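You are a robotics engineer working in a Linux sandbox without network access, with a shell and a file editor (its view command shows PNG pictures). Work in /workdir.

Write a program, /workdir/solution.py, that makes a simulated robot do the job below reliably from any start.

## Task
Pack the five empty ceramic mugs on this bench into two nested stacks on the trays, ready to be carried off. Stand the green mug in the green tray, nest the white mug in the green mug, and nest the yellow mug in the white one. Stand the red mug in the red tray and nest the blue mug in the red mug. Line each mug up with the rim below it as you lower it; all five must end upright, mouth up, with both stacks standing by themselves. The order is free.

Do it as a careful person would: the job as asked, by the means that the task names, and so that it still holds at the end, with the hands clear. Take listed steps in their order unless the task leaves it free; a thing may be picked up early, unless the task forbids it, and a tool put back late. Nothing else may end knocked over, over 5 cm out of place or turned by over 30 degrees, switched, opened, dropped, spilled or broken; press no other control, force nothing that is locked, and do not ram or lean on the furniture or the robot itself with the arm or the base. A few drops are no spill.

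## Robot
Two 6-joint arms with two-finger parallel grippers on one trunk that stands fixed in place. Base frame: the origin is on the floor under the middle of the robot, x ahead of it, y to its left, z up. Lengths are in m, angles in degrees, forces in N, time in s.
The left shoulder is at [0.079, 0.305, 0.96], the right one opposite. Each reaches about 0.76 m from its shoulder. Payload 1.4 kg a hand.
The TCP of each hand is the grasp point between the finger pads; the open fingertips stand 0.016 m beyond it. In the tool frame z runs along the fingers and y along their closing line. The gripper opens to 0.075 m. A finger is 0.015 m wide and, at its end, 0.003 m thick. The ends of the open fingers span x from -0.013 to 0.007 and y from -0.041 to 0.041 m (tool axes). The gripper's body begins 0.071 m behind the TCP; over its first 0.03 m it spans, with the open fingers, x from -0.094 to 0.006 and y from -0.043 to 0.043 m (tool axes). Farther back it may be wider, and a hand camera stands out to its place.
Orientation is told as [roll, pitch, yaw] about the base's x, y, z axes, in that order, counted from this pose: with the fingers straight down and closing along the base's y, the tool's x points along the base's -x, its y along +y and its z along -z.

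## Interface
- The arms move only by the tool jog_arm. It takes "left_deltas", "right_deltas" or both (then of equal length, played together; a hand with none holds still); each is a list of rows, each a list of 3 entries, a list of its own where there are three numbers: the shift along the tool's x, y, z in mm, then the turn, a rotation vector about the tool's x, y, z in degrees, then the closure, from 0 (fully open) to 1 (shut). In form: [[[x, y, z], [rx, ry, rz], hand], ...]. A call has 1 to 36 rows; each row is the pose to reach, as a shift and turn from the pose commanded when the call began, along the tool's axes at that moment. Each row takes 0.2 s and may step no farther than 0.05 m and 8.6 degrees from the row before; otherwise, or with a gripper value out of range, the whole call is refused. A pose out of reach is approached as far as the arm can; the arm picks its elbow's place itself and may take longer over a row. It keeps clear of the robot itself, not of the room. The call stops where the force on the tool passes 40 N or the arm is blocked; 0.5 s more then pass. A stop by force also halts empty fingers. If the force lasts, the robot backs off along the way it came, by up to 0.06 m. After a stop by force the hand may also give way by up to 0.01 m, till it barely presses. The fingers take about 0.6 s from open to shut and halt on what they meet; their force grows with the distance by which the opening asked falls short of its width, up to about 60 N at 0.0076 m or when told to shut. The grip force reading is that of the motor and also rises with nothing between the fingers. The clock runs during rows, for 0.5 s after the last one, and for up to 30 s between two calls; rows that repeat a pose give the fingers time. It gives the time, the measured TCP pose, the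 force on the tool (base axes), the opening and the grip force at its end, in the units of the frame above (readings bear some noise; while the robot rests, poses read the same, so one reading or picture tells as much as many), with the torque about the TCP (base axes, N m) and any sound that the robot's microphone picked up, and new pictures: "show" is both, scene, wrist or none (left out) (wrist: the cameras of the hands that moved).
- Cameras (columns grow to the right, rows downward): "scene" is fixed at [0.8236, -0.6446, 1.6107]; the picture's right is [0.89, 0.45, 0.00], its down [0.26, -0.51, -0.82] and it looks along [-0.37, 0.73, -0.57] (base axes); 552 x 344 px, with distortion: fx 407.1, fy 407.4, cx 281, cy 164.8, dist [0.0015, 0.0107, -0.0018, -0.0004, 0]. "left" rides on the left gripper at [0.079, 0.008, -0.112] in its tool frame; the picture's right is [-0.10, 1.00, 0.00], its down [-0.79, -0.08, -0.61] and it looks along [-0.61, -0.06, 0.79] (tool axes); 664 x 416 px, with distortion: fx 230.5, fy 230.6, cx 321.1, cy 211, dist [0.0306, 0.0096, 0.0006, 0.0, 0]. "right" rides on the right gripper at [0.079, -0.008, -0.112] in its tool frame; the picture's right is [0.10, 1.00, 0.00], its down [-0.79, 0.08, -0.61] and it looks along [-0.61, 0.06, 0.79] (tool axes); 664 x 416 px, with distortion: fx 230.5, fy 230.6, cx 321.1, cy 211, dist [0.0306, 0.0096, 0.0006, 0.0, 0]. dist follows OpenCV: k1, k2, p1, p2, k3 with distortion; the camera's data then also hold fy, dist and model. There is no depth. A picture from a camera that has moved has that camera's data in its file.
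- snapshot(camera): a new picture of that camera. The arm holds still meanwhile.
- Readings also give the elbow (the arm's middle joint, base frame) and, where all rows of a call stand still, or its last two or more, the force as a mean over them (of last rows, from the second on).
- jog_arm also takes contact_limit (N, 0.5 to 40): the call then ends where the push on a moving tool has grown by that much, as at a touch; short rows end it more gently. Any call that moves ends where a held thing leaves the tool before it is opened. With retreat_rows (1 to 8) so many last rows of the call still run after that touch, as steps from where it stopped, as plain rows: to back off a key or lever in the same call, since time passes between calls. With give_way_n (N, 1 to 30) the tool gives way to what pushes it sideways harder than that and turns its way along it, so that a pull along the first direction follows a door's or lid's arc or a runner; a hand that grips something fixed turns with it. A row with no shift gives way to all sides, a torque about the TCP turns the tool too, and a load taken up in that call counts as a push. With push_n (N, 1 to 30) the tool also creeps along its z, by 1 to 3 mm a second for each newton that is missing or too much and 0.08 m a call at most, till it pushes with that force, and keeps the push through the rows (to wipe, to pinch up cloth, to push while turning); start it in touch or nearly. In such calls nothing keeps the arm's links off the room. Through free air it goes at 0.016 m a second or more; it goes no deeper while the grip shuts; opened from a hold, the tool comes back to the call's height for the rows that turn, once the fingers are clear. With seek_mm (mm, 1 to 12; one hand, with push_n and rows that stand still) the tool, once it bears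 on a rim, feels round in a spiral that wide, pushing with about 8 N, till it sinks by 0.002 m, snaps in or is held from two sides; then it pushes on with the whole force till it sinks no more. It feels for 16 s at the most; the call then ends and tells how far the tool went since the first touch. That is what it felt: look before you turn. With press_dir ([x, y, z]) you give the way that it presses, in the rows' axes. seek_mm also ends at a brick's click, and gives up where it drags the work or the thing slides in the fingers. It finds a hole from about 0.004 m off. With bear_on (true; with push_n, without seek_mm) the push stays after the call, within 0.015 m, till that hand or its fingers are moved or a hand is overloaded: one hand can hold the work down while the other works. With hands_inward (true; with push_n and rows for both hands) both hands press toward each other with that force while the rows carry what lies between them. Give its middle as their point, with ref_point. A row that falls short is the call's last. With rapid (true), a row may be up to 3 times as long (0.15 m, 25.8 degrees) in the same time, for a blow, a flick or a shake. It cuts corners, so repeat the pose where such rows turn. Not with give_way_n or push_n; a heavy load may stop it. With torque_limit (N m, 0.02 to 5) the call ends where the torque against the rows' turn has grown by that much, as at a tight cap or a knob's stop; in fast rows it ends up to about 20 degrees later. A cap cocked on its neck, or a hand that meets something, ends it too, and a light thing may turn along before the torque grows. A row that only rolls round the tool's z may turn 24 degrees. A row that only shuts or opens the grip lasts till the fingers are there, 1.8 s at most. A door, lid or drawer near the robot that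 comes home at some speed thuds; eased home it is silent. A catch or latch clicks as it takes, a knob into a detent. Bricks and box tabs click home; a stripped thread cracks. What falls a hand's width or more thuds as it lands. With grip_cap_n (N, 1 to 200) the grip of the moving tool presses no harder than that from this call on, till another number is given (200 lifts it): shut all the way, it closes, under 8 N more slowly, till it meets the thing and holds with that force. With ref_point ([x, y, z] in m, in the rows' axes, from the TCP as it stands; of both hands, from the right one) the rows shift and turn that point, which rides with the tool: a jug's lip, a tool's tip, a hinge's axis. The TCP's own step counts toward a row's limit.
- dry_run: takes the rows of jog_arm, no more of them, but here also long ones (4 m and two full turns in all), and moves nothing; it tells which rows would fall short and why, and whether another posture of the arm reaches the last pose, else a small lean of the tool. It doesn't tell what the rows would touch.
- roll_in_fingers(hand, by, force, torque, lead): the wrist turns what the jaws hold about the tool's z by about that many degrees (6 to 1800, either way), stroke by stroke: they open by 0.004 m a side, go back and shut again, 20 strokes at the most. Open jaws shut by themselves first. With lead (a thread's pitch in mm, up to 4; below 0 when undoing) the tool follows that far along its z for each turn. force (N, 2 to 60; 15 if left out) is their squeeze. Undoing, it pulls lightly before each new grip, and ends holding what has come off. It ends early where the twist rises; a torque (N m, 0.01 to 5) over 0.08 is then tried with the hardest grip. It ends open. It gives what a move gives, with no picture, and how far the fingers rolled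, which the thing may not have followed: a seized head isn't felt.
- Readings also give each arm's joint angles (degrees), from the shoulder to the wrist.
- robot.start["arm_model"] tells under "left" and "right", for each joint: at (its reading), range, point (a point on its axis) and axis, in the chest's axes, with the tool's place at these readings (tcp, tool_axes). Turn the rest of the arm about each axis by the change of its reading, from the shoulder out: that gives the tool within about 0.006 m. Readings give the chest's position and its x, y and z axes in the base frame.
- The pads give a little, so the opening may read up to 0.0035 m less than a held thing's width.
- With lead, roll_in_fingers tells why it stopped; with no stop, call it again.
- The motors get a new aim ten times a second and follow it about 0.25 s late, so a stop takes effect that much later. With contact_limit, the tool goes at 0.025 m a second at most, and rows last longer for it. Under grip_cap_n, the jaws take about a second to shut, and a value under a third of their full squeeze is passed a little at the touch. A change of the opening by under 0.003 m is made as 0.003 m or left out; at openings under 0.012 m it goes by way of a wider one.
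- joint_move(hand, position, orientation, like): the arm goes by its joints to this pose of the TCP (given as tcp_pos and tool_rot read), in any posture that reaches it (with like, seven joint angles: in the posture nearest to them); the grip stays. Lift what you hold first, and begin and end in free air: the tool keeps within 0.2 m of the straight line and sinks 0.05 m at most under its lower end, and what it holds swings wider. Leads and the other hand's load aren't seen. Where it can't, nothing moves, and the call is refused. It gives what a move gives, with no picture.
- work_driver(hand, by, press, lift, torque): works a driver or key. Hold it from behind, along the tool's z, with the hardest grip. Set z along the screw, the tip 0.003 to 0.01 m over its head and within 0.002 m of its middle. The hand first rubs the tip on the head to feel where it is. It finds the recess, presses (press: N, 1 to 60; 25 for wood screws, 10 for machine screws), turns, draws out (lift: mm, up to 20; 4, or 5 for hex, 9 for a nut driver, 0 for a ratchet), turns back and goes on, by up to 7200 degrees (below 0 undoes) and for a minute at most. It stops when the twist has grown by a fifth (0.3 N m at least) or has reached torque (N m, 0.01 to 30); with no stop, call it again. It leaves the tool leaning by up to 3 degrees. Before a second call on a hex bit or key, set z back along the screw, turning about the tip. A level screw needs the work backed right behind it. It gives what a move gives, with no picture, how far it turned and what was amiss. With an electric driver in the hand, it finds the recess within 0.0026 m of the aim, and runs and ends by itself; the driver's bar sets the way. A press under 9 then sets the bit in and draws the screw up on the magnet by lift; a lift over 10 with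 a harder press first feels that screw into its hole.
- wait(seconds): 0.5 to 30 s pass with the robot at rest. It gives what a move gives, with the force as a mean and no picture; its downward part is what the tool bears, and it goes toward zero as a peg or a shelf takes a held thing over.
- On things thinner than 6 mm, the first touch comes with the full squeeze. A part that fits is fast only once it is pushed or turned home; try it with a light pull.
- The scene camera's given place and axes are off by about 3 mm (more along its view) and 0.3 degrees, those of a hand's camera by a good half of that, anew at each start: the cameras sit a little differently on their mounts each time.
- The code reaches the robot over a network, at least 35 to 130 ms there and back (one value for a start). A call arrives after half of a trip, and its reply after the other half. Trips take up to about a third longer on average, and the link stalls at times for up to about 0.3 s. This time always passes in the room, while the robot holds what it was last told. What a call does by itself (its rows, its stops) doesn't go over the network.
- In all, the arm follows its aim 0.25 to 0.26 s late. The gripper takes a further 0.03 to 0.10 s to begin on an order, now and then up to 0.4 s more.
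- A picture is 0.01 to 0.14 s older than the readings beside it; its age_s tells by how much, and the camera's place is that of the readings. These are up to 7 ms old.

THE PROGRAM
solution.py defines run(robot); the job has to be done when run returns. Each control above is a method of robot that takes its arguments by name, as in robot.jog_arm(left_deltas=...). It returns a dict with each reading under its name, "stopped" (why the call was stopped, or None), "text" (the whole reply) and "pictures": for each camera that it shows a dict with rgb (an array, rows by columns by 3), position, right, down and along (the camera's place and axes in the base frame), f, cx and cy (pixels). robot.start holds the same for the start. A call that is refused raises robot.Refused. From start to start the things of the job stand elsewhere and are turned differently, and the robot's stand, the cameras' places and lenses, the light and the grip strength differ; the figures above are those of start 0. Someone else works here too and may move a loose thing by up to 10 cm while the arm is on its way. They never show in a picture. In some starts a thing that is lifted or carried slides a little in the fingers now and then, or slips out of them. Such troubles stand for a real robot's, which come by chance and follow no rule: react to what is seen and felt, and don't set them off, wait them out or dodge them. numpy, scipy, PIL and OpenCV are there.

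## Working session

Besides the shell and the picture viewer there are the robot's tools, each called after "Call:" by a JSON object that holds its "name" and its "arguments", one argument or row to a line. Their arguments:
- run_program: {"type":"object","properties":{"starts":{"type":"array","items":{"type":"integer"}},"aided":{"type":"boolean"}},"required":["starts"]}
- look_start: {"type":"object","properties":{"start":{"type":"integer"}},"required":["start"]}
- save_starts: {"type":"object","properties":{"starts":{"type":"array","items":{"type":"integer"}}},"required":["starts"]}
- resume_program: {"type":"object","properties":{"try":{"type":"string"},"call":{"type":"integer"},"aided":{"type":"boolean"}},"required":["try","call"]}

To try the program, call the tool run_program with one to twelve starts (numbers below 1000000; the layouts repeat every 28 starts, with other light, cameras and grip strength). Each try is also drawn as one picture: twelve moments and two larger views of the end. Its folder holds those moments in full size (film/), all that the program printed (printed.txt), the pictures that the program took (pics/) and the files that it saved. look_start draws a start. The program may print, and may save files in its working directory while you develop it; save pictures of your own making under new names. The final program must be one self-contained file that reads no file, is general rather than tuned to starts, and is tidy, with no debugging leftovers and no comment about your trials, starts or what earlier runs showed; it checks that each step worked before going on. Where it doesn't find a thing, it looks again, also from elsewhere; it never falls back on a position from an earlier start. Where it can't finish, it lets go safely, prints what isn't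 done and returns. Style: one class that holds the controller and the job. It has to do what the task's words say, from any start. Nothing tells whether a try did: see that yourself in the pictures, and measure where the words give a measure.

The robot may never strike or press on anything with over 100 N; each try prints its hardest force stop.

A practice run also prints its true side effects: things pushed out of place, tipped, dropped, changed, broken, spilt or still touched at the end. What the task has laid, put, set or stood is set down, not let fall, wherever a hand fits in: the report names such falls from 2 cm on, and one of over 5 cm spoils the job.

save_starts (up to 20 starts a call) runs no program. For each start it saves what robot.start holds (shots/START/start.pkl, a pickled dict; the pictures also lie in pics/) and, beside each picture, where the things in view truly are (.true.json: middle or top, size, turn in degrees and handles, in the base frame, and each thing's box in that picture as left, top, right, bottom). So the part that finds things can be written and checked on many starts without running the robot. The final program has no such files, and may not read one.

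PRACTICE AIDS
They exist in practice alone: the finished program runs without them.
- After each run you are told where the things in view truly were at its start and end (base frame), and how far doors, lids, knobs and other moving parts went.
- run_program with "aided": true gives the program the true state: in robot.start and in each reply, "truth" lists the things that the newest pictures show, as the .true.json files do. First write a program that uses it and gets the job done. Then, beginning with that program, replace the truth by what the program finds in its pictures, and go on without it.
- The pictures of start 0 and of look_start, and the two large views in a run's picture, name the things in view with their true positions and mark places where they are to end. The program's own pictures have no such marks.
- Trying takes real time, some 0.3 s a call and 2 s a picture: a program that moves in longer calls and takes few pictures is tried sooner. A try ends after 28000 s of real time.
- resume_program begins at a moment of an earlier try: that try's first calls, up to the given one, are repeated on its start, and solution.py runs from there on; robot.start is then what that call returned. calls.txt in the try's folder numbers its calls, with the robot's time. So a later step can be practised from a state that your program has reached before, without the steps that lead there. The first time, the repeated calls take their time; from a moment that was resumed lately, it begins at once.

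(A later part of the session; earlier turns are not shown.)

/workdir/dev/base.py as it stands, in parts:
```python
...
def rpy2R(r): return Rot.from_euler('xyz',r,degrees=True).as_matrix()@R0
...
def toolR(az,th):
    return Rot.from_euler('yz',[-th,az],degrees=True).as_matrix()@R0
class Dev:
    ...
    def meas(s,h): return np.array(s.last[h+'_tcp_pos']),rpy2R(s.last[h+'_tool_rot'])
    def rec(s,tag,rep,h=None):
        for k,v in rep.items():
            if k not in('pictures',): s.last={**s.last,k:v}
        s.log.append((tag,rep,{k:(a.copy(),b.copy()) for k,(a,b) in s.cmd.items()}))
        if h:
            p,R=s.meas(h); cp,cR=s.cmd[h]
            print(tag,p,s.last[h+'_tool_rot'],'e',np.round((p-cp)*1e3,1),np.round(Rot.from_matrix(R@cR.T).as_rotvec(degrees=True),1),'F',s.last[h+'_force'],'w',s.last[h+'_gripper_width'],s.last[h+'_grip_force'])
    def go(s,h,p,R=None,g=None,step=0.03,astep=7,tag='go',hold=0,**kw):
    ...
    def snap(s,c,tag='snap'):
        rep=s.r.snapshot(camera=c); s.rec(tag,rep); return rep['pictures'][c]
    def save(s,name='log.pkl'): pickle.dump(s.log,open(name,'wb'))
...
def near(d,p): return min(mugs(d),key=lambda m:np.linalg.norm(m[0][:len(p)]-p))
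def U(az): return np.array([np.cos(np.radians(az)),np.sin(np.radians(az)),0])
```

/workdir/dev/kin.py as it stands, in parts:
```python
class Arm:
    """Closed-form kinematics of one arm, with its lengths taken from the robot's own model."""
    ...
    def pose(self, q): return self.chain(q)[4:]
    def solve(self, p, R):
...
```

```bash
cd /workdir; cat > dev/vis0.py <<'E'
from types import SimpleNamespace as Record
UP=np.array([0,0,1.])
SH=dict(Rt=.039,Rb=.0375,H=.095,pb=.004,pt=.002,rc=.0385,zc=.0938)
def unit(v): return v/np.linalg.norm(v,axis=-1,keepdims=True)
def turn(v): return Rot.from_rotvec(v).as_matrix()
def step(x,a,b): return np.clip((x-a)/(b-a),0,1)
def colour_maps(rgb):
    hsv=cv2.cvtColor(cv2.GaussianBlur(rgb,(0,0),.8),cv2.COLOR_RGB2HSV)
    h,s,v=hsv[...,0],hsv[...,1],hsv[...,2]
    def hue(c,a,b): return step(abs((h-c+180)%360-180),b,a)
    lit=step(v,.03,.07)
    return dict(red=hue(2,9,15)*step(s,.5,.65)*lit,yellow=hue(47,10,16)*step(s,.62,.78)*lit,green=hue(125,35,50)*step(s,.25,.42)*lit,
                blue=hue(220,22,35)*step(s,.28,.45)*lit,white=step(s,.36,.24)*step(v,.22,.36))
def make_view(p):
    axes=np.array([p['right'],p['down'],p['along']]).T
    rgb=p['rgb'].astype(np.float32)/255
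    return Record(pos=np.array(p['position'],float),R=Rot.from_matrix(axes).as_matrix(),f=np.array([p['f'],p.get('fy',p['f'])]),c=np.array([p['cx'],p['cy']]),
        dist=np.array(p.get('dist',np.zeros(5))),rgb=rgb,maps=colour_maps(rgb),mask=np.ones(rgb.shape[:2],np.float32))
def project(v,X):
    c=(X-v.pos)@v.R; z=np.maximum(c[...,2],1e-3)
    x,y=np.clip(c[...,0]/z,-3,3),np.clip(c[...,1]/z,-3,3); r=x*x+y*y; k1,k2,p1,p2,k3=v.dist
    g=1+r*(k1+r*(k2+r*k3))
    return np.stack([x*g+2*p1*x*y+p2*(r+2*x*x),y*g+p1*(r+2*y*y)+2*p2*x*y],-1)*v.f+v.c
from scipy.ndimage import map_coordinates
def sample(img,uv):
    if img.ndim==3: return np.stack([sample(img[...,k],uv) for k in range(3)],-1)
    return map_coordinates(img,[uv[...,1],uv[...,0]],order=1,mode='constant')
def outline(m,eye,S=SH,keep=None):
    e=(eye-m.pos)@m.R; d=np.hypot(e[0],e[1]); a0=np.arctan2(e[1],e[0])
    P=[];N=[];K=[];V=[]
    z=np.linspace(.008,.088,14); k=(S['Rt']-S['Rb'])/S['H']; r=S['Rb']+k*z
    for sg in(-1,1):
        a=a0+sg*np.arccos(np.clip((r+k*(e[2]-z))/d,-1,1)); er=np.stack([np.cos(a),np.sin(a),0*a],1)
        P.append(er*r[:,None]+z[:,None]*UP);N.append(er-k*UP);K+=[0]*len(z);V+=[True]*len(z)
    a=a0+np.radians(np.arange(-175,180,10)); er=np.stack([np.cos(a),np.sin(a),0*a],1)
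    for kind,Rm,zc,rho,sg in((1,S['Rb']-S['pb'],S['pb'],S['pb'],-1),(2,S['Rt']-S['pt'],S['H']-S['pt'],S['pt'],1)):
        c=er*Rm+zc*UP; w=e-c; wr=(w*er).sum(1); wz=w[:,2]
        n=unit(er*(-wz*np.sign(wr))[:,None]+abs(wr)[:,None]*UP)*sg
        out=(n*er).sum(1)
        P.append(c+rho*n);N.append(n);K+=[kind]*len(a);V+=list((out>0)&(abs(n[:,2])>.25))
    c=er*S['rc']+S['zc']*UP; w=e-c; wr=(w*er).sum(1); wz=w[:,2]
    n=unit(er*(-wz)[:,None]+wr[:,None]*UP)
    P.append(c);N.append(n);K+=[3]*len(a);V+=list((wr>0)&(wz>0.08*wr)&(n[:,2]>.3))
    P,N,K,V=np.vstack(P),np.vstack(N),np.array(K),np.array(V)
    if e[2]>S['H']: K=np.where(K==2,4,K)
    if keep is not None: V=keep
    return m.pos+P[V]@m.R.T,N[V]@m.R.T,K[V],V
def find_edges(v,colour,P,N,K,reach,gam=1.):
    uv=project(v,P); J=np.stack([project(v,P+1e-4*e)-uv for e in np.eye(3)],-1)/1e-4
    T=np.cross(N,P-v.pos); t=unit(np.einsum('nij,nj->ni',J,T)); n=np.stack([t[:,1],-t[:,0]],1)
    n*=np.sign(np.einsum('ni,nij,nj->n',n,J,N))[:,None]
    s=np.arange(-reach-2.5,reach+2.6,.5)
    grid=uv[:,None,None]+s[None,:,None,None]*n[:,None,None]+np.array([-1,0,1.])[None,None,:,None]*t[:,None,None]
    rgb=sample(v.rgb**gam,grid).mean(2); own=sample(v.maps[colour],grid[:,:,1]); pale=sample(v.maps['white'],grid[:,:,1]); ok=sample(v.mask,grid[:,:,1])
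    d=rgb[:,2:]-rgb[:,:-2]; grad=np.linalg.norm(d,axis=2)[:,4:-4]
    grad=np.where((K==4)[:,None],np.maximum(-d.sum(2)[:,4:-4]/3**.5,0),grad)
    inside=np.where((K==4)[:,None],np.maximum(pale[:,4:-6],.5),own[:,1:-9]); outside=own[:,9:-1]
    s=s[5:-5]
    score=np.sqrt(grad)*inside*(1-.6*outside*(K!=4)[:,None])*np.exp(-.5*(s/reach)**2)*(ok[:,:-10]*ok[:,10:]>.99)
    peak=np.zeros_like(score,bool); peak[:,1:-1]=(grad[:,1:-1]>=grad[:,:-2])&(grad[:,1:-1]>=grad[:,2:])
    i=np.clip((score*peak).argmax(1),1,len(s)-2); r=np.arange(len(i))
    a,b,c=grad[r,i-1],grad[r,i],grad[r,i+1]
    off=s[i]+.5*np.clip(.5*(a-c)/np.minimum(a-2*b+c,-1e-6),-.5,.5)
    w=step((score*peak)[r,i],.06,.25)
    if colour=='white': w=w*(K!=3)
    return uv,n,np.einsum('ni,nij->nj',n,J),off,w
def adjust(views,mugs,reaches=(8,6,4,3,2,2),S=SH,gam=1.):
    things=views+mugs; x=np.zeros((len(things),6))
    prior=1/np.array([t.sigma for t in things]).ravel()**2
    for reach in reaches:
        rows=[];res=[];wt=[];rep=[]
        for i,v in enumerate(views):
            for j,m in enumerate(mugs,len(views)):
                if (m.pos-v.pos)@v.R[:,2]<.05: continue
                P,N,K,V=outline(m,v.pos,S); uv,n,g,off,w=find_edges(v,m.colour,P,N,K,reach,gam)
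                A=np.zeros((len(P),len(things),6))
                A[:,i]=-np.hstack([g,np.cross(P-v.pos,g)]); A[:,j]=np.hstack([g,np.cross(P-m.pos,g)])
                rows.append(A.reshape(len(P),-1));res.append(off);wt.append(w);rep.append(Record(v=v,m=m,uv=uv,n=n,off=off,w=w,K=K,V=V))
        A,r,w=np.vstack(rows),np.concatenate(res),np.concatenate(wt)
        d=np.zeros(x.size)
        for scale in(reach,reach/2,reach/4,reach/4,reach/4):
            ww=w/(1+((r-A@d)/scale)**2)**2/(reach/2)**2
            Hs=A.T@(A*ww[:,None])+np.diag(prior)
            d=np.linalg.solve(Hs,A.T@(ww*r)-prior*x.ravel())
        d=d.reshape(-1,6); x+=d
        for t,dd in zip(things,d): t.pos=t.pos+dd[:3]; t.R=turn(dd[3:])@t.R
    return rep
def draw(rep,v,k=4,box=None,flip=True):
    im=cv2.resize((255*v.rgb**.75).astype(np.uint8),None,fx=k,fy=k,interpolation=cv2.INTER_CUBIC)
    for r in rep:
        if r.v is not v: continue
        for u,n,o,w in zip(r.uv,r.n,r.off,r.w):
            cv2.circle(im,tuple(((u+.5)*k-.5).round().astype(int).tolist()),1,(0,255,255),-1)
            if w>.2: cv2.circle(im,tuple(((u+n*o+.5)*k-.5).round().astype(int).tolist()),1,(255,0,255),-1)
    if flip: im=im[::-1,::-1]
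    if box: im=im[box[1]*k:box[3]*k,box[0]*k:box[2]*k]
    return im
COL=['green','white','yellow','red','blue']
def true_mugs(truth):
    out=[]
    for t in truth:
        if t['name']=='mug':
            a=np.radians(t['yaw']); c=np.array(t['centre'])-.019*np.array([np.cos(a),np.sin(a),0]); c[2]=t['foot_top_z'][0]
            out.append(Record(pos=c,R=turn(UP*a),yaw=t['yaw'],tilt=t['tilt'],sigma=[5e-4]*3+[1e-4]*3))
    return out
E
cat > dev/t.py <<'E'
exec(open('dev/base.py').read()); exec(open('dev/vis0.py').read())
import json
from PIL import Image
np.set_printoptions(precision=2,linewidth=200)
def register(v,mugs):
    best=None; R=v.R.copy(); pts=[]
    for m in mugs:
        a=np.arctan2(*(v.pos-m.pos)[1::-1])+np.radians([-55,-25,0,25,55]); 
        ins=np.array([m.pos+[.038*np.cos(b),.038*np.sin(b),z] for b in a for z in(.012,.035,.06,.085)])
        s=np.array([-np.sin(a[2]),np.cos(a[2]),0])
        out=np.array([m.pos+s*k+UP*z for k in(-.048,.048) for z in(.02,.05,.08)]+[m.pos+[.038*np.cos(b),.038*np.sin(b),z] for b in a for z in(-.012,.107)])
        pts.append((m.colour,ins,out))
    for rx in range(-8,9):
      for ry in range(-8,9):
        for rz in(-4,0,4):
            v.R=R@turn(np.radians([rx,ry,rz]))
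            s=sum(sample(v.maps[c],project(v,i)).mean()-.7*sample(v.maps[c],project(v,o)).mean() for c,i,o in pts)
            if best is None or s>best[0]: best=(s,v.R)
    v.R=best[1]
data=[]
for st,run in((0,'003_start0'),(6,'006_start6')):
    L=pickle.load(open(f'runs/{run}/log.pkl','rb'))
    cols=dict(zip(COL,true_mugs(json.load(open(f'shots/{st}/pics/000_scene.true.json'))['things'])))
    state={}
    for tag,rep,cmd in L:
        state.update({k:v for k,v in rep.items() if k!='pictures'})
        for c,p in rep.get('pictures',{}).items():
            if c=='scene': continue
            v=make_view(p); v.sigma=[.01]*3+[.1]*3; p0,R00=v.pos.copy(),v.R.copy()
            ms=[m for m in true_mugs(rep['truth']) if m.tilt==0 and m.pos[2]<.882]
            for m in ms: m.colour=min(COL,key=lambda k:np.linalg.norm(cols[k].pos-m.pos))
            register(v,ms); r=adjust([v],ms)
            T=rpy2R(state[c+'_tool_rot']); tcp=np.array(state[c+'_tcp_pos']); D=v.R@R00.T
            w=np.concatenate([x.w for x in r]); o=np.concatenate([x.off for x in r])
            print(st,c,state[c+'_tool_rot'],'rot(tool)',T.T@Rot.from_matrix(D).as_rotvec(degrees=True),'cam mm',(v.pos-p0)*1e3,'tcp mm',(v.pos+D@(tcp-p0)-tcp)*1e3,'n',int(w.sum()),'med %.2f'%np.median(abs(o[w>.5])))
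            data.append((v,ms,r))
pickle.dump(data,open('dev/fit.pkl','wb'))
Image.fromarray(np.vstack([draw(data[i][2],data[i][0],3,(0,130,664,350)) for i in(0,2)])).save('dev/z.png')
E
python3 dev/t.py
```

```text
0 left [-0.4, -18.9, -0.1] rot(tool) [ 2.09 -0.98 -4.23] cam mm [-1.51 -3.76 -5.2 ] tcp mm [ 0.24 -1.91 -2.91] n 260 med 0.25
0 left [-0.1, -44.8, 0.2] rot(tool) [ 1.95 -0.82 -4.1 ] cam mm [ 0.07 -4.36 -2.98] tcp mm [ 0.56 -2.39 -0.53] n 232 med 0.28
0 left [-0.5, -55.6, 0.5] rot(tool) [ 1.85 -0.89 -4.17] cam mm [ 1.15 -4.27 -0.98] tcp mm [ 1.18 -1.97  1.63] n 162 med 0.25
0 left [-0.3, -60.4, 0.2] rot(tool) [ 2.05 -0.86 -4.01] cam mm [ 1.1  -4.47 -0.25] tcp mm [ 0.9  -2.8   2.34] n 143 med 0.27
0 left [0.3, -6.9, -0.1] rot(tool) [ 2.03 -1.01 -4.06] cam mm [-1.83 -4.3  -5.55] tcp mm [ 0.38 -2.59 -3.62] n 204 med 0.27
0 right [0.1, -49.8, 39.2] rot(tool) [ 1.81  0.58 -3.01] cam mm [2.78 1.14 1.59] tcp mm [ 2.26  1.44 -0.28] n 266 med 0.22
0 right [-0.4, -50.5, 39.9] rot(tool) [ 1.79  0.47 -3.19] cam mm [3.84 0.51 2.18] tcp mm [3.16 1.04 0.5 ] n 155 med 0.35
0 right [-0.2, -55.0, 40.3] rot(tool) [ 1.66  0.51 -3.29] cam mm [ 3.21 -1.11  3.4 ] tcp mm [ 2.33 -0.2   1.61] n 149 med 0.30
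6 left [-0.1, -65.0, -0.1] rot(tool) [-0.25  3.82 -1.42] cam mm [ 1.91 -0.58 -2.66] tcp mm [  3.38   1.79 -11.6 ] n 122 med 0.33
6 left [-0.4, -65.5, 0.3] rot(tool) [-0.04  3.79 -1.52] cam mm [ 1.78 -1.74 -3.96] tcp mm [  3.3    0.35 -12.82] n 97 med 0.14
6 left [-0.1, -65.7, -0.1] rot(tool) [-0.6   3.31 -1.69] cam mm [-1.05 -4.67 -5.26] tcp mm [  0.42  -1.21 -12.99] n 63 med 0.34
6 left [2.7, -60.4, -2.9] rot(tool) [-0.4   4.32 -1.62] cam mm [-0.78 -4.77 -0.44] tcp mm [  0.04  -1.59 -10.62] n 74 med 0.32
6 left [2.3, -60.8, -2.7] rot(tool) [-0.15  3.43 -1.23] cam mm [ 0.54 -2.47 -3.5 ] tcp mm [  1.32  -0.38 -11.55] n 96 med 0.24
6 left [0.4, -64.7, -38.6] rot(tool) [ 0.57  3.22 -0.83] cam mm [  3.33   3.3  -11.55] tcp mm [  4.23   2.6  -19.08] n 155 med 0.22
6 left [-1.1, -69.8, -37.5] rot(tool) [ 0.64  3.04 -0.93] cam mm [  5.25   3.29 -12.41] tcp mm [  6.51   2.17 -19.37] n 152 med 0.21
6 left [-1.2, -70.8, -37.5] rot(tool) [ 0.33  2.86 -0.99] cam mm [  7.08   4.62 -11.6 ] tcp mm [  8.87   4.01 -18.16] n 154 med 0.15
```

View /workdir/dev/z.png

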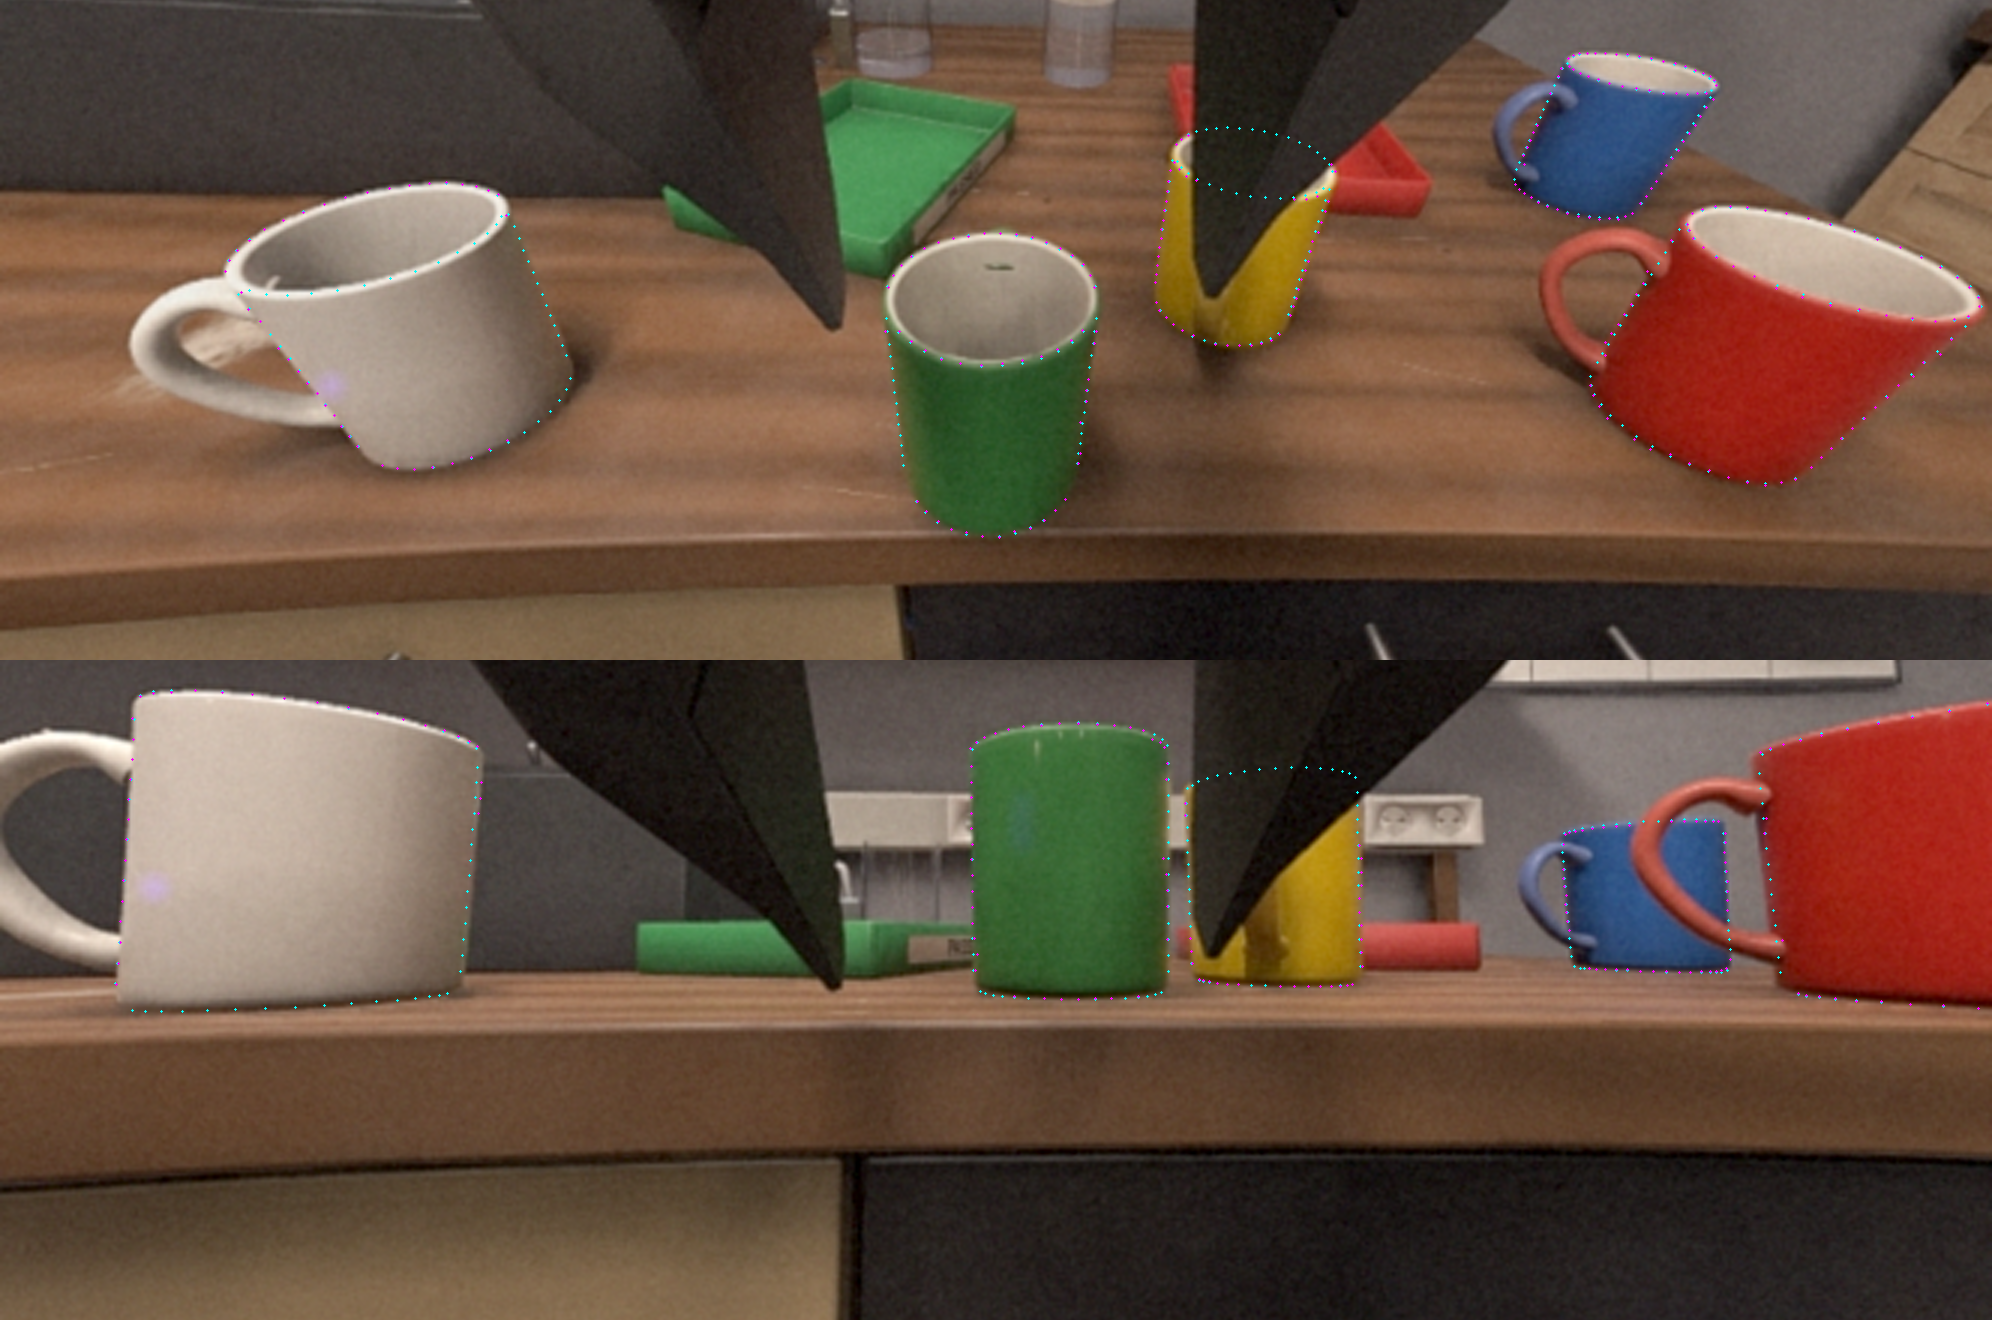

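```bash
cd /workdir; cat >> dev/vis0.py <<'E'
def register(v,mugs):
    best=None; R=v.R.copy(); pts=[]
    for m in mugs:
        a=np.arctan2(*(v.pos-m.pos)[1::-1])+np.radians([-55,-25,0,25,55]); 
        ins=np.array([m.pos+[.038*np.cos(b),.038*np.sin(b),z] for b in a for z in(.012,.035,.06,.085)])
        s=np.array([-np.sin(a[2]),np.cos(a[2]),0])
        out=np.array([m.pos+s*k+UP*z for k in(-.048,.048) for z in(.02,.05,.08)]+[m.pos+[.038*np.cos(b),.038*np.sin(b),z] for b in a for z in(-.012,.107)])
        pts.append((m.colour,ins,out))
    for rx in range(-8,9):
      for ry in range(-8,9):
        for rz in(-4,0,4):
            v.R=R@turn(np.radians([rx,ry,rz]))
            s=sum(sample(v.maps[c],project(v,i)).mean()-.7*sample(v.maps[c],project(v,o)).mean() for c,i,o in pts)
            if best is None or s>best[0]: best=(s,v.R)
    v.R=best[1]
class D2(Dev):
    def __init__(s,robot):
        Dev.__init__(s,robot); S=robot.start
        s.A={h:Arm(S['arm_model'][h],np.array(S['chest position']),h=='left') for h in('left','right')}
        s.bias={h:np.zeros(6) for h in s.A}; s.load={h:0 for h in s.A}; s.trim={h:np.zeros(6) for h in s.A}
        s.cols=dict(zip(COL,true_mugs(S['truth'])))
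    def q(s,h): return s.A[h].solve(*s.meas(h))
    def qc(s,h): return s.A[h].solve(*s.cmd[h])
    def jac(s,h,q,X=None):
        p,R=s.A[h].pose(q); J=np.zeros((6,6)); X=np.zeros(3) if X is None else X
        for j in range(6):
            p2,R2=s.A[h].pose(q+.01*np.eye(6)[j]); J[:3,j]=(p2+R2@X-p-R@X)/.01; J[3:,j]=Rot.from_matrix(R2@R.T).as_rotvec()/.01
        return J
    def sag(s,h,q):
        p,R=s.A[h].pose(q); f=R[:,2]*[1,1,0]; f/=np.linalg.norm(f)
        return -s.load[h]*np.degrees(s.jac(h,q,R.T@(f*.058))[2])*np.array([1.5,1.5,3.4,12,12,12])
    def want(s,h,p,R):
        q=s.A[h].solve(p,R)-s.bias[h]; return q-s.sag(h,q)-s.trim[h]
    def true(s,h): return s.A[h].pose(s.q(h)+s.bias[h])
    def play(s,h,Q,g=None,tag='play',quiet=False,**kw):
        g=s.grip[h] if g is None else g; P=[s.A[h].pose(q) for q in Q]; c,cR=s.cmd[h]
        rows=[[list(map(float,cR.T@(a-c)*1e3)),list(map(float,Rot.from_matrix(cR.T@b).as_rotvec(degrees=True))),g] for a,b in P]
        rep=s.r.jog_arm(**{h+'_deltas':rows},**kw); s.cmd[h]=P[-1]; s.grip[h]=g; s.rec(tag,rep,None if quiet else h)
        short=[v for k,v in rep.items() if 'out of reach' in k]
        if rep['stopped'] or short: print('!!',rep['stopped'],short); s.cmd[h]=s.meas(h)
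    def to(s,h,p,R,**kw): s.go(h,*s.A[h].pose(s.want(h,np.array(p,float),R)),**kw)
    def dither(s,h,q,amp=1.,n=6,**kw):
        f=amp*np.array([.6,.6,-.8,1.,.8,.8])
        Q=[q+f*(-1)**k*(1-k/n) for k in range(n)]+[q]
        s.play(h,Q,**kw)
    def calib(s,h):
        v=make_view(s.snap(h)); v.sigma=[.01]*3+[.1]*3; p0,R00=v.pos.copy(),v.R.copy()
        ms=[m for m in true_mugs(s.last['truth']) if m.tilt==0 and m.pos[2]<.882]
        for m in ms: m.colour=min(COL,key=lambda k:np.linalg.norm(s.cols[k].pos-m.pos))
        register(v,ms); adjust([v],ms); D=v.R@R00.T; tcp,T=s.meas(h)
        e=np.r_[v.pos+D@(tcp-p0)-tcp,Rot.from_matrix(D).as_rotvec()]; W=np.array([1e3]*3+[200]*3); J=s.jac(h,s.q(h))*W[:,None]
        s.bias[h]=np.linalg.solve(J.T@J+np.eye(6)*.1,J.T@(e*W)); print('bias',h,s.bias[h])
def tm(d,p):
    t=min((t for t in d.last['truth'] if t['name']=='mug'),key=lambda t:np.linalg.norm(np.array(t['centre'])-p))
    a=np.radians(t['yaw']); hd=np.array(t['handles'][0])-t['centre']; pitch=np.degrees(np.arctan2(hd[2],np.hypot(*hd[:2])))-8.6
    return np.array(t['centre'])-.019*np.array([np.cos(a),np.sin(a),0]),t['yaw'],t['tilt'],t['foot_top_z'],round(pitch,1)
E
cat > dev/e4.py <<'E'
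def run(robot):
    d=D2(robot); h='left'
    try:
        for k in d.cmd: d.go(k,d.cmd[k][0]+[0,0,.10])
        d.go('right',[.33,-.08,1.05],toolR(55,45)); d.calib('right')
        d.go(h,[.32,.25,1.02],toolR(0,55)); d.calib(h)
        m=near(d,[.42,.25]); az=m[1]+180; R=toolR(az,65)
        d.to('right',[.33,.10,1.0],toolR(75,50))
        g=m[0]-.060*U(az); g[2]=.88+.050
        d.to(h,g-.03*U(az)+[0,0,.01],R,g=.4); d.calib(h)
        d.to(h,g,R); d.dither(h,d.want(h,g,R)); print('true-g',(d.true(h)[0]-g)*1e3); d.snap('right')
        d.go(h,d.cmd[h][0],g=1,hold=3,tag='close'); d.snap('right'); print(tm(d,m[0]))
        d.load[h]=1
        d.to(h,g+[0,0,.04],R,step=.015); print(tm(d,m[0])); d.snap('right'); d.snap('left')
        d.rec('wait',robot.wait(seconds=10),h); print(tm(d,m[0]))
        d.to('right',[.33,-.08,1.05],toolR(55,45))
        d.to(h,g+[0,0,.14],R); print(tm(d,m[0]+[0,0,.14]))
        R=toolR(-15,65); P=np.array([.58,.16,1.07]); d.to(h,P,R); print(tm(d,P))
        q=d.want(h,P,R); rng=np.random.default_rng(0)
        for amp,n in((0,1),(.5,4),(1,4),(1,8),(1.5,8)):
            out=[]
            for k in range(5):
                d.play(h,[q+rng.choice([-1,1],6)*[1,1,1.2,1.5,1.5,1.5]],quiet=True)
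                d.dither(h,q,amp,n,quiet=True); p,Rm=d.meas(h)
                out.append(np.r_[d.q(h)-q,(p-d.A[h].pose(q)[0])*1e3])
            print(amp,n,'mean',np.round(np.mean(out,0),2),'sd',np.round(np.std(out,0),2))
        print('sag',d.sag(h,q)); print(tm(d,P))
        for j in range(6):
            out=[]
            for k in(0,.3,.6,.9,1.2,1.5,1.2,.9,.6,.3,0,-.3,-.6):
                d.play(h,[q+k*np.eye(6)[j]],quiet=True); out.append(d.q(h)[j]-q[j])
            print(j,np.round(out,2))
        print(tm(d,P)); d.snap('left'); d.snap('right'); d.snap('scene')
    finally:
        d.save()
E
cat dev/base.py dev/kin.py dev/vis0.py dev/e4.py > solution.py
```

```text
(no output)
```

Call:
{"name": "run_program", "arguments": {
  "starts": [6],
  "aided": true
}}

```text
start 6: the program crashed; ended at 6 s after 4 calls; force stops 0; side effects: none; picture: runs/007_start6/film.png
truly, at the start (base frame, m): mug middle [0.397, 0.252, 0.927], turned 180.0 degrees; passed tray top [0.6, 0.131, 0.883], turned 0.0 degrees; mug middle [0.524, 0.294, 0.927], turned -69.0 degrees; mug middle [0.452, -0.049, 0.927], turned 176.0 degrees; mug middle [0.404, -0.231, 0.927], turned -143.0 degrees; repair tray top [0.639, -0.167, 0.883], turned -93.0 degrees; mug middle [0.558, -0.339, 0.927], turned 0.0 degrees; record bench beige drawer middle [0.505, 0.555, 0.757], slid to 0.0 (shut 0.0, open 0.34); passed tray middle [0.6, 0.131, 0.895], turned 0.0 degrees; repair tray middle [0.639, -0.167, 0.895], turned -93.0 degrees; record bench black drawer middle [0.505, -0.025, 0.757], slid to 0.0 (shut 0.0, open 0.34)
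truly, at the end (base frame, m): mug middle [0.397, 0.252, 0.927], turned 180.0 degrees; passed tray top [0.6, 0.131, 0.883], turned 0.0 degrees; mug middle [0.524, 0.294, 0.927], turned -69.0 degrees; mug middle [0.452, -0.049, 0.927], turned 176.0 degrees; mug middle [0.404, -0.231, 0.927], turned -143.0 degrees; repair tray top [0.639, -0.167, 0.883], turned -93.0 degrees; mug middle [0.558, -0.339, 0.927], turned 0.0 degrees; record bench black drawer middle [0.505, -0.025, 0.757], slid to 0.0 (shut 0.0, open 0.34); record cleaner pump button middle [0.632, 0.475, 1.014], slid to -0.0 (shut 0.0, open 0.003); record bench beige drawer middle [0.505, 0.555, 0.757], slid to 0.0 (shut 0.0, open 0.34); repair tray middle [0.639, -0.167, 0.895], turned -93.0 degrees; passed tray middle [0.6, 0.131, 0.895], turned 0.0 degrees; velvet lips middle [0.711, 0.475, 1.034], slid to -0.0 (shut 0.0, open 0.005)
truly, parts that move: record bench beige drawer slides from 0 (shut) to 340 (open) mm: 0 at the start, 0 to 0 on the way, 0 at the end; record bench black drawer slides from 0 (shut) to 340 (open) mm: 0 at the start, 0 to 0 on the way, 0 at the end; velvet lips slides from 0 (shut) to 5 (open) mm: -0 at the start, -0 to -0 on the way, -0 at the end; record cleaner pump button slides from 0 (shut) to 3 (open) mm: -0 at the start, -0 to -0 on the way, -0 at the end
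go [0.2928 0.3751 0.9799] [-0.4, 0.0, -0.6] e [-2.  -1.  -4.5] [-0.2  0.6 -0. ] F [-0.1, 0.0, -2.5] w 0.075 0.1
go [ 0.2895 -0.3768  0.9809] [-0.3, 0.8, 0.6] e [-2.8  1.2 -3.6] [0.2 0.8 0.1] F [0.5, -0.1, -3.3] w 0.075 0.0
go [ 0.3297 -0.0839  1.051 ] [0.2, -44.9, 54.5] e [-0.3 -3.9  1. ] [ 0.   0.2 -0.4] F [4.2, -0.2, 2.9] w 0.075 0.1
solution.py:106: RuntimeWarning: invalid value encountered in divide
  def unit(v): return v/np.linalg.norm(v,axis=-1,keepdims=True)
  r = _umath_linalg.det(a, signature=signature)
Traceback (most recent call last):
  File "solution.py", line 268, in run
    d.go('right',[.33,-.08,1.05],toolR(55,45)); d.calib('right')
                                                ~~~~~~~^^^^^^^^^
  File "solution.py", line 258, in calib
    e=np.r_[v.pos+D@(tcp-p0)-tcp,Rot.from_matrix(D).as_rotvec()]; W=np.array([1e3]*3+[200]*3); J=s.jac(h,s.q(h))*W[:,None]
                                 ~~~~~~~~~~~~~~~^^^
  File "scipy/spatial/transform/_rotation.pyx", line 1159, in scipy.spatial.transform._rotation.Rotation.from_matrix
numpy.linalg.LinAlgError: SVD did not converge
```

```bash
cd /workdir; sed -i 's|def unit(v): return v/np.linalg.norm(v,axis=-1,keepdims=True)|def unit(v): return v/(np.linalg.norm(v,axis=-1,keepdims=True)+1e-12)|' dev/vis0.py; cat dev/base.py dev/kin.py dev/vis0.py dev/e4.py > solution.py
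```

```text
(no output)
```

Call:
{"name": "run_program", "arguments": {
  "starts": [6],
  "aided": true
}}

```text
start 6: the program ran to its end; ended at 168 s after 152 calls; force stops 0; side effects: mug3 is still touched; picture: runs/008_start6/film.png
truly, at the start (base frame, m): mug middle [0.397, 0.252, 0.927], turned 180.0 degrees; passed tray top [0.6, 0.131, 0.883], turned 0.0 degrees; mug middle [0.524, 0.294, 0.927], turned -69.0 degrees; mug middle [0.452, -0.049, 0.927], turned 176.0 degrees; mug middle [0.404, -0.231, 0.927], turned -143.0 degrees; repair tray top [0.639, -0.167, 0.883], turned -93.0 degrees; mug middle [0.558, -0.339, 0.927], turned 0.0 degrees; record bench beige drawer middle [0.505, 0.555, 0.757], slid to 0.0 (shut 0.0, open 0.34); passed tray middle [0.6, 0.131, 0.895], turned 0.0 degrees; repair tray middle [0.639, -0.167, 0.895], turned -93.0 degrees; record bench black drawer middle [0.505, -0.025, 0.757], slid to 0.0 (shut 0.0, open 0.34)
truly, at the end (base frame, m): mug middle [0.595, 0.145, 1.047], turned 165.0 degrees; passed tray top [0.6, 0.131, 0.883], turned 0.0 degrees; mug middle [0.524, 0.294, 0.927], turned -69.0 degrees; mug middle [0.452, -0.049, 0.927], turned 176.0 degrees; mug middle [0.404, -0.231, 0.927], turned -143.0 degrees; repair tray top [0.639, -0.167, 0.883], turned -93.0 degrees; mug middle [0.558, -0.339, 0.927], turned 0.0 degrees; passed tray middle [0.6, 0.131, 0.895], turned 0.0 degrees; record bench black drawer middle [0.505, -0.025, 0.757], slid to 0.0 (shut 0.0, open 0.34); distilled water beaker middle [0.857, 0.026, 0.945], turned 0.0 degrees; velvet lips middle [0.711, 0.475, 1.034], slid to -0.0 (shut 0.0, open 0.005); repair tray middle [0.639, -0.167, 0.895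], turned -93.0 degrees; suction wand middle [0.75, 0.476, 1.043], turned to 0.0 degrees (shut 0.0, open 85.0)
truly, parts that move: record bench beige drawer slides from 0 (shut) to 340 (open) mm: 0 at the start, 0 to 0 on the way, 0 at the end; record bench black drawer slides from 0 (shut) to 340 (open) mm: 0 at the start, 0 to 0 on the way, 0 at the end; velvet lips slides from 0 (shut) to 5 (open) mm: -0 at the start, -0 to -0 on the way, -0 at the end; record cleaner pump button slides from 0 (shut) to 3 (open) mm: -0 at the start, -0 to -0 on the way, -0 at the end; record cleaner vacuum switch turns from 0 (shut) to 50 (open) degrees: -0 at the start, -0 to -0 on the way, -0 at the end; suction wand turns from 0 (shut) to 85 (open) degrees: 0 at the start, 0 to 0 on the way, 0 at the end
 [3.1, -67.8, -3.6] e [-0.   1.2 -0.3] [0.1 0.1 0.2] F [-0.4, 0.1, -0.3] w 0.0451 0.0
true-g [-0.0752  1.2071 -0.2941]
close [0.3526 0.2497 0.9452] [3.1, -67.9, -3.6] e [-0.   0.9 -0.2] [ 0.  -0.   0.2] F [-0.1, 0.1, 0.1] w 0.0124 51.0
(array([0.416, 0.252, 0.928]), 180.0, 0, [0.88, 0.975], np.float64(-1.1))
go [0.3525 0.2499 0.9869] [2.8, -68.4, -3.3] e [ -7.9   2.8 -25.2] [ 1.4  4.5 -0.1] F [1.0, 0.6, 1.3] w 0.0138 50.7
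(array([0.409 , 0.2527, 0.94  ]), 179.0, 17, [0.877, 1.003], np.float64(16.5))
wait [0.352  0.2498 0.9871] [2.9, -68.3, -3.4] e [ -8.4   2.7 -25. ] [ 1.5  4.6 -0.1] F [0.9, 1.6, 0.1] w 0.0138 51.1
(array([0.409 , 0.2527, 0.94  ]), 179.0, 17, [0.877, 1.003], np.float64(16.5))
go [ 0.3275 -0.0761  1.0476] [0.7, -45.1, 54.6] e [-0.9  2.9  0.2] [0.3 0.  0.4] F [0.4, 2.2, -0.4] w 0.075 0.1
go [0.3429 0.2523 1.0845] [3.2, -67.8, -3.9] e [ -7.    1.7 -26.9] [ 1.6  5.1 -0.3] F [-0.7, 1.3, -6.0] w 0.0138 50.7
(array([0.399 , 0.2537, 1.037 ]), 179.0, 17, [0.974, 1.101], np.float64(17.5))
go [0.5632 0.1537 1.1068] [4.8, -68.1, -20.3] e [ -8.2   3.4 -29.1] [ 1.4  5.2 -0. ] F [-3.9, 0.4, -2.7] w 0.0138 51.7
(array([0.6153, 0.1408, 1.057 ]), 164.0, 21, [0.991, 1.122], np.float64(20.4))
0 1 mean [  0.18   1.58   1.15   3.92   0.3    0.09  -5.64   2.59 -37.78] sd [0.36 0.17 0.55 0.4  0.18 0.21 1.16 3.3  4.7 ]
0.5 4 mean [ -0.02   0.99   1.08   3.89   0.04   0.12  -7.1    1.93 -31.92] sd [0.18 0.36 0.28 0.19 0.05 0.16 0.97 1.55 4.53]
1 4 mean [  0.08   1.19   1.38   3.98   0.02  -0.03  -7.2    2.85 -36.42] sd [0.09 0.34 0.23 0.09 0.18 0.07 1.06 0.55 3.67]
1 8 mean [ -0.02   1.1    1.29   3.92   0.03  -0.1   -7.34   1.91 -34.6 ] sd [0.09 0.25 0.15 0.04 0.13 0.06 0.61 0.84 2.06]
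1.5 8 mean [  0.03   0.95   1.25   3.89  -0.09  -0.02  -7.32   2.83 -32.9 ] sd [0.06 0.1  0.13 0.18 0.12 0.07 0.36 0.52 1.35]
sag [-0.      0.856   1.7912  3.31    0.0277 -0.0168]
(array([0.6143, 0.1398, 1.052 ]), 164.0, 25, [0.984, 1.12], np.float64(26.2))
0 [ 0.05  0.17  0.5   0.7   1.05  1.32  1.14  1.03  0.9   0.38  0.25 -0.15
 -0.43]
1 [0.94 0.93 0.95 1.   1.62 1.74 1.74 1.64 1.65 1.61 1.62 1.45 1.38]
2 [1.4  1.46 1.59 1.61 1.81 2.11 2.22 2.23 2.27 1.96 1.8  1.41 1.13]
3 [3.86 4.16 4.18 4.14 4.8  4.63 4.75 4.76 4.77 4.38 4.18 4.13 3.53]
4 [-0.17  0.04  0.54  0.55  0.91  0.96  0.99  1.    0.71  0.49  0.48  0.37
 -0.23]
5 [ 0.02  0.06  0.05  0.63  0.67  1.06  1.03  0.91  0.9   0.64  0.19  0.16
 -0.28]
(array([0.6134, 0.1401, 1.047 ]), 165.0, 26, [0.978, 1.115], np.float64(26.2))
```

```bash
cd /workdir; cut -c1-160 runs/008_start6/printed.txt | head -14; ls runs/008_start6/pics/*.png; cat > dev/z.py <<'E'
import sys,numpy as np,cv2
from PIL import Image
# z.py cols k x0 y0 w h files
cols,k,x0,y0,w,h=map(int,sys.argv[1:7]); ims=[]
for f in sys.argv[7:]:
    a=np.array(Image.open(f).convert('RGB'))
    if 'scene' not in f and 'film' not in f: a=a[::-1,::-1]
    a=(255*(a[y0:y0+h,x0:x0+w]/255.)**.65).astype(np.uint8)
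    ims.append(cv2.resize(a,None,fx=k,fy=k,interpolation=cv2.INTER_CUBIC))
while len(ims)%cols: ims.append(ims[0]*0)
Image.fromarray(np.vstack([np.hstack(ims[i:i+cols]) for i in range(0,len(ims),cols)])).save('dev/z.png')
E
python3 dev/z.py 2 2 150 100 400 250 $(ls runs/008_start6/pics/*right.png | tail -4)
```

```text
go [0.2928 0.3753 0.9797] [-0.4, 0.0, -0.6] e [-2.  -0.8 -4.7] [-0.2  0.6 -0. ] F [-0.3, -0.2, -2.5] w 0.075 0.1
go [ 0.2898 -0.3767  0.9807] [-0.3, 0.7, 0.6] e [-2.5  1.3 -3.8] [0.2 0.7 0.1] F [0.0, 0.0, -2.3] w 0.075 0.0
go [ 0.3295 -0.0839  1.052 ] [-0.2, -45.1, 54.6] e [-0.5 -3.9  2. ] [ 0.  -0.2 -0.5] F [0.6, -1.3, 0.6] w 0.075 0.1
bias right [-0.2883  0.1266 -0.6584  0.4699 -0.1645 -0.6154]
go [0.3184 0.2521 1.0211] [-0.2, -54.7, 0.0] e [-1.6  2.1  1.1] [-0.1  0.3 -0.2] F [-0.7, 2.7, -0.4] w 0.075 0.1
bias left [ 0.8342  2.4593 -0.312   0.9293  0.3643 -1.7523]
go [0.3253 0.0965 0.9963] [1.0, -49.3, 73.1] e [-2.  -4.  -1.3] [-0.5  0.4 -0.9] F [-1.2, -3.1, -0.3] w 0.075 0.1
go [0.3264 0.2498 0.953 ] [1.0, -67.7, -1.9] e [-0.7 -0.1  1.5] [-0.3  0.3  0.2] F [0.4, 0.2, 2.7] w 0.0451 0.1
bias left [ 1.9068  4.3105 -0.191  -1.2895  1.6956 -1.378 ]
go [0.3483 0.2482 0.9396] [3.1, -67.0, -3.8] e [-4.3 -0.6 -5.8] [ 0.1  0.9 -0. ] F [-3.0, -0.6, -3.0] w 0.0451 0.1
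play [0.3526 0.25   0.9451] [3.1, -67.8, -3.6] e [-0.   1.2 -0.3] [0.1 0.1 0.2] F [-0.4, 0.1, -0.3] w 0.0451 0.0
true-g [-0.0752  1.2071 -0.2941]
close [0.3526 0.2497 0.9452] [3.1, -67.9, -3.6] e [-0.   0.9 -0.2] [ 0.  -0.   0.2] F [-0.1, 0.1, 0.1] w 0.0124 51.0
(array([0.416, 0.252, 0.928]), 180.0, 0, [0.88, 0.975], np.float64(-1.1))
runs/008_start6/pics/000_left.png
runs/008_start6/pics/000_right.png
runs/008_start6/pics/000_scene.png
runs/008_start6/pics/005_right.png
runs/008_start6/pics/007_left.png
runs/008_start6/pics/011_left.png
runs/008_start6/pics/015_right.png
runs/008_start6/pics/017_right.png
runs/008_start6/pics/019_right.png
runs/008_start6/pics/020_left.png
runs/008_start6/pics/174_left.png
runs/008_start6/pics/175_right.png
runs/008_start6/pics/176_scene.png
```

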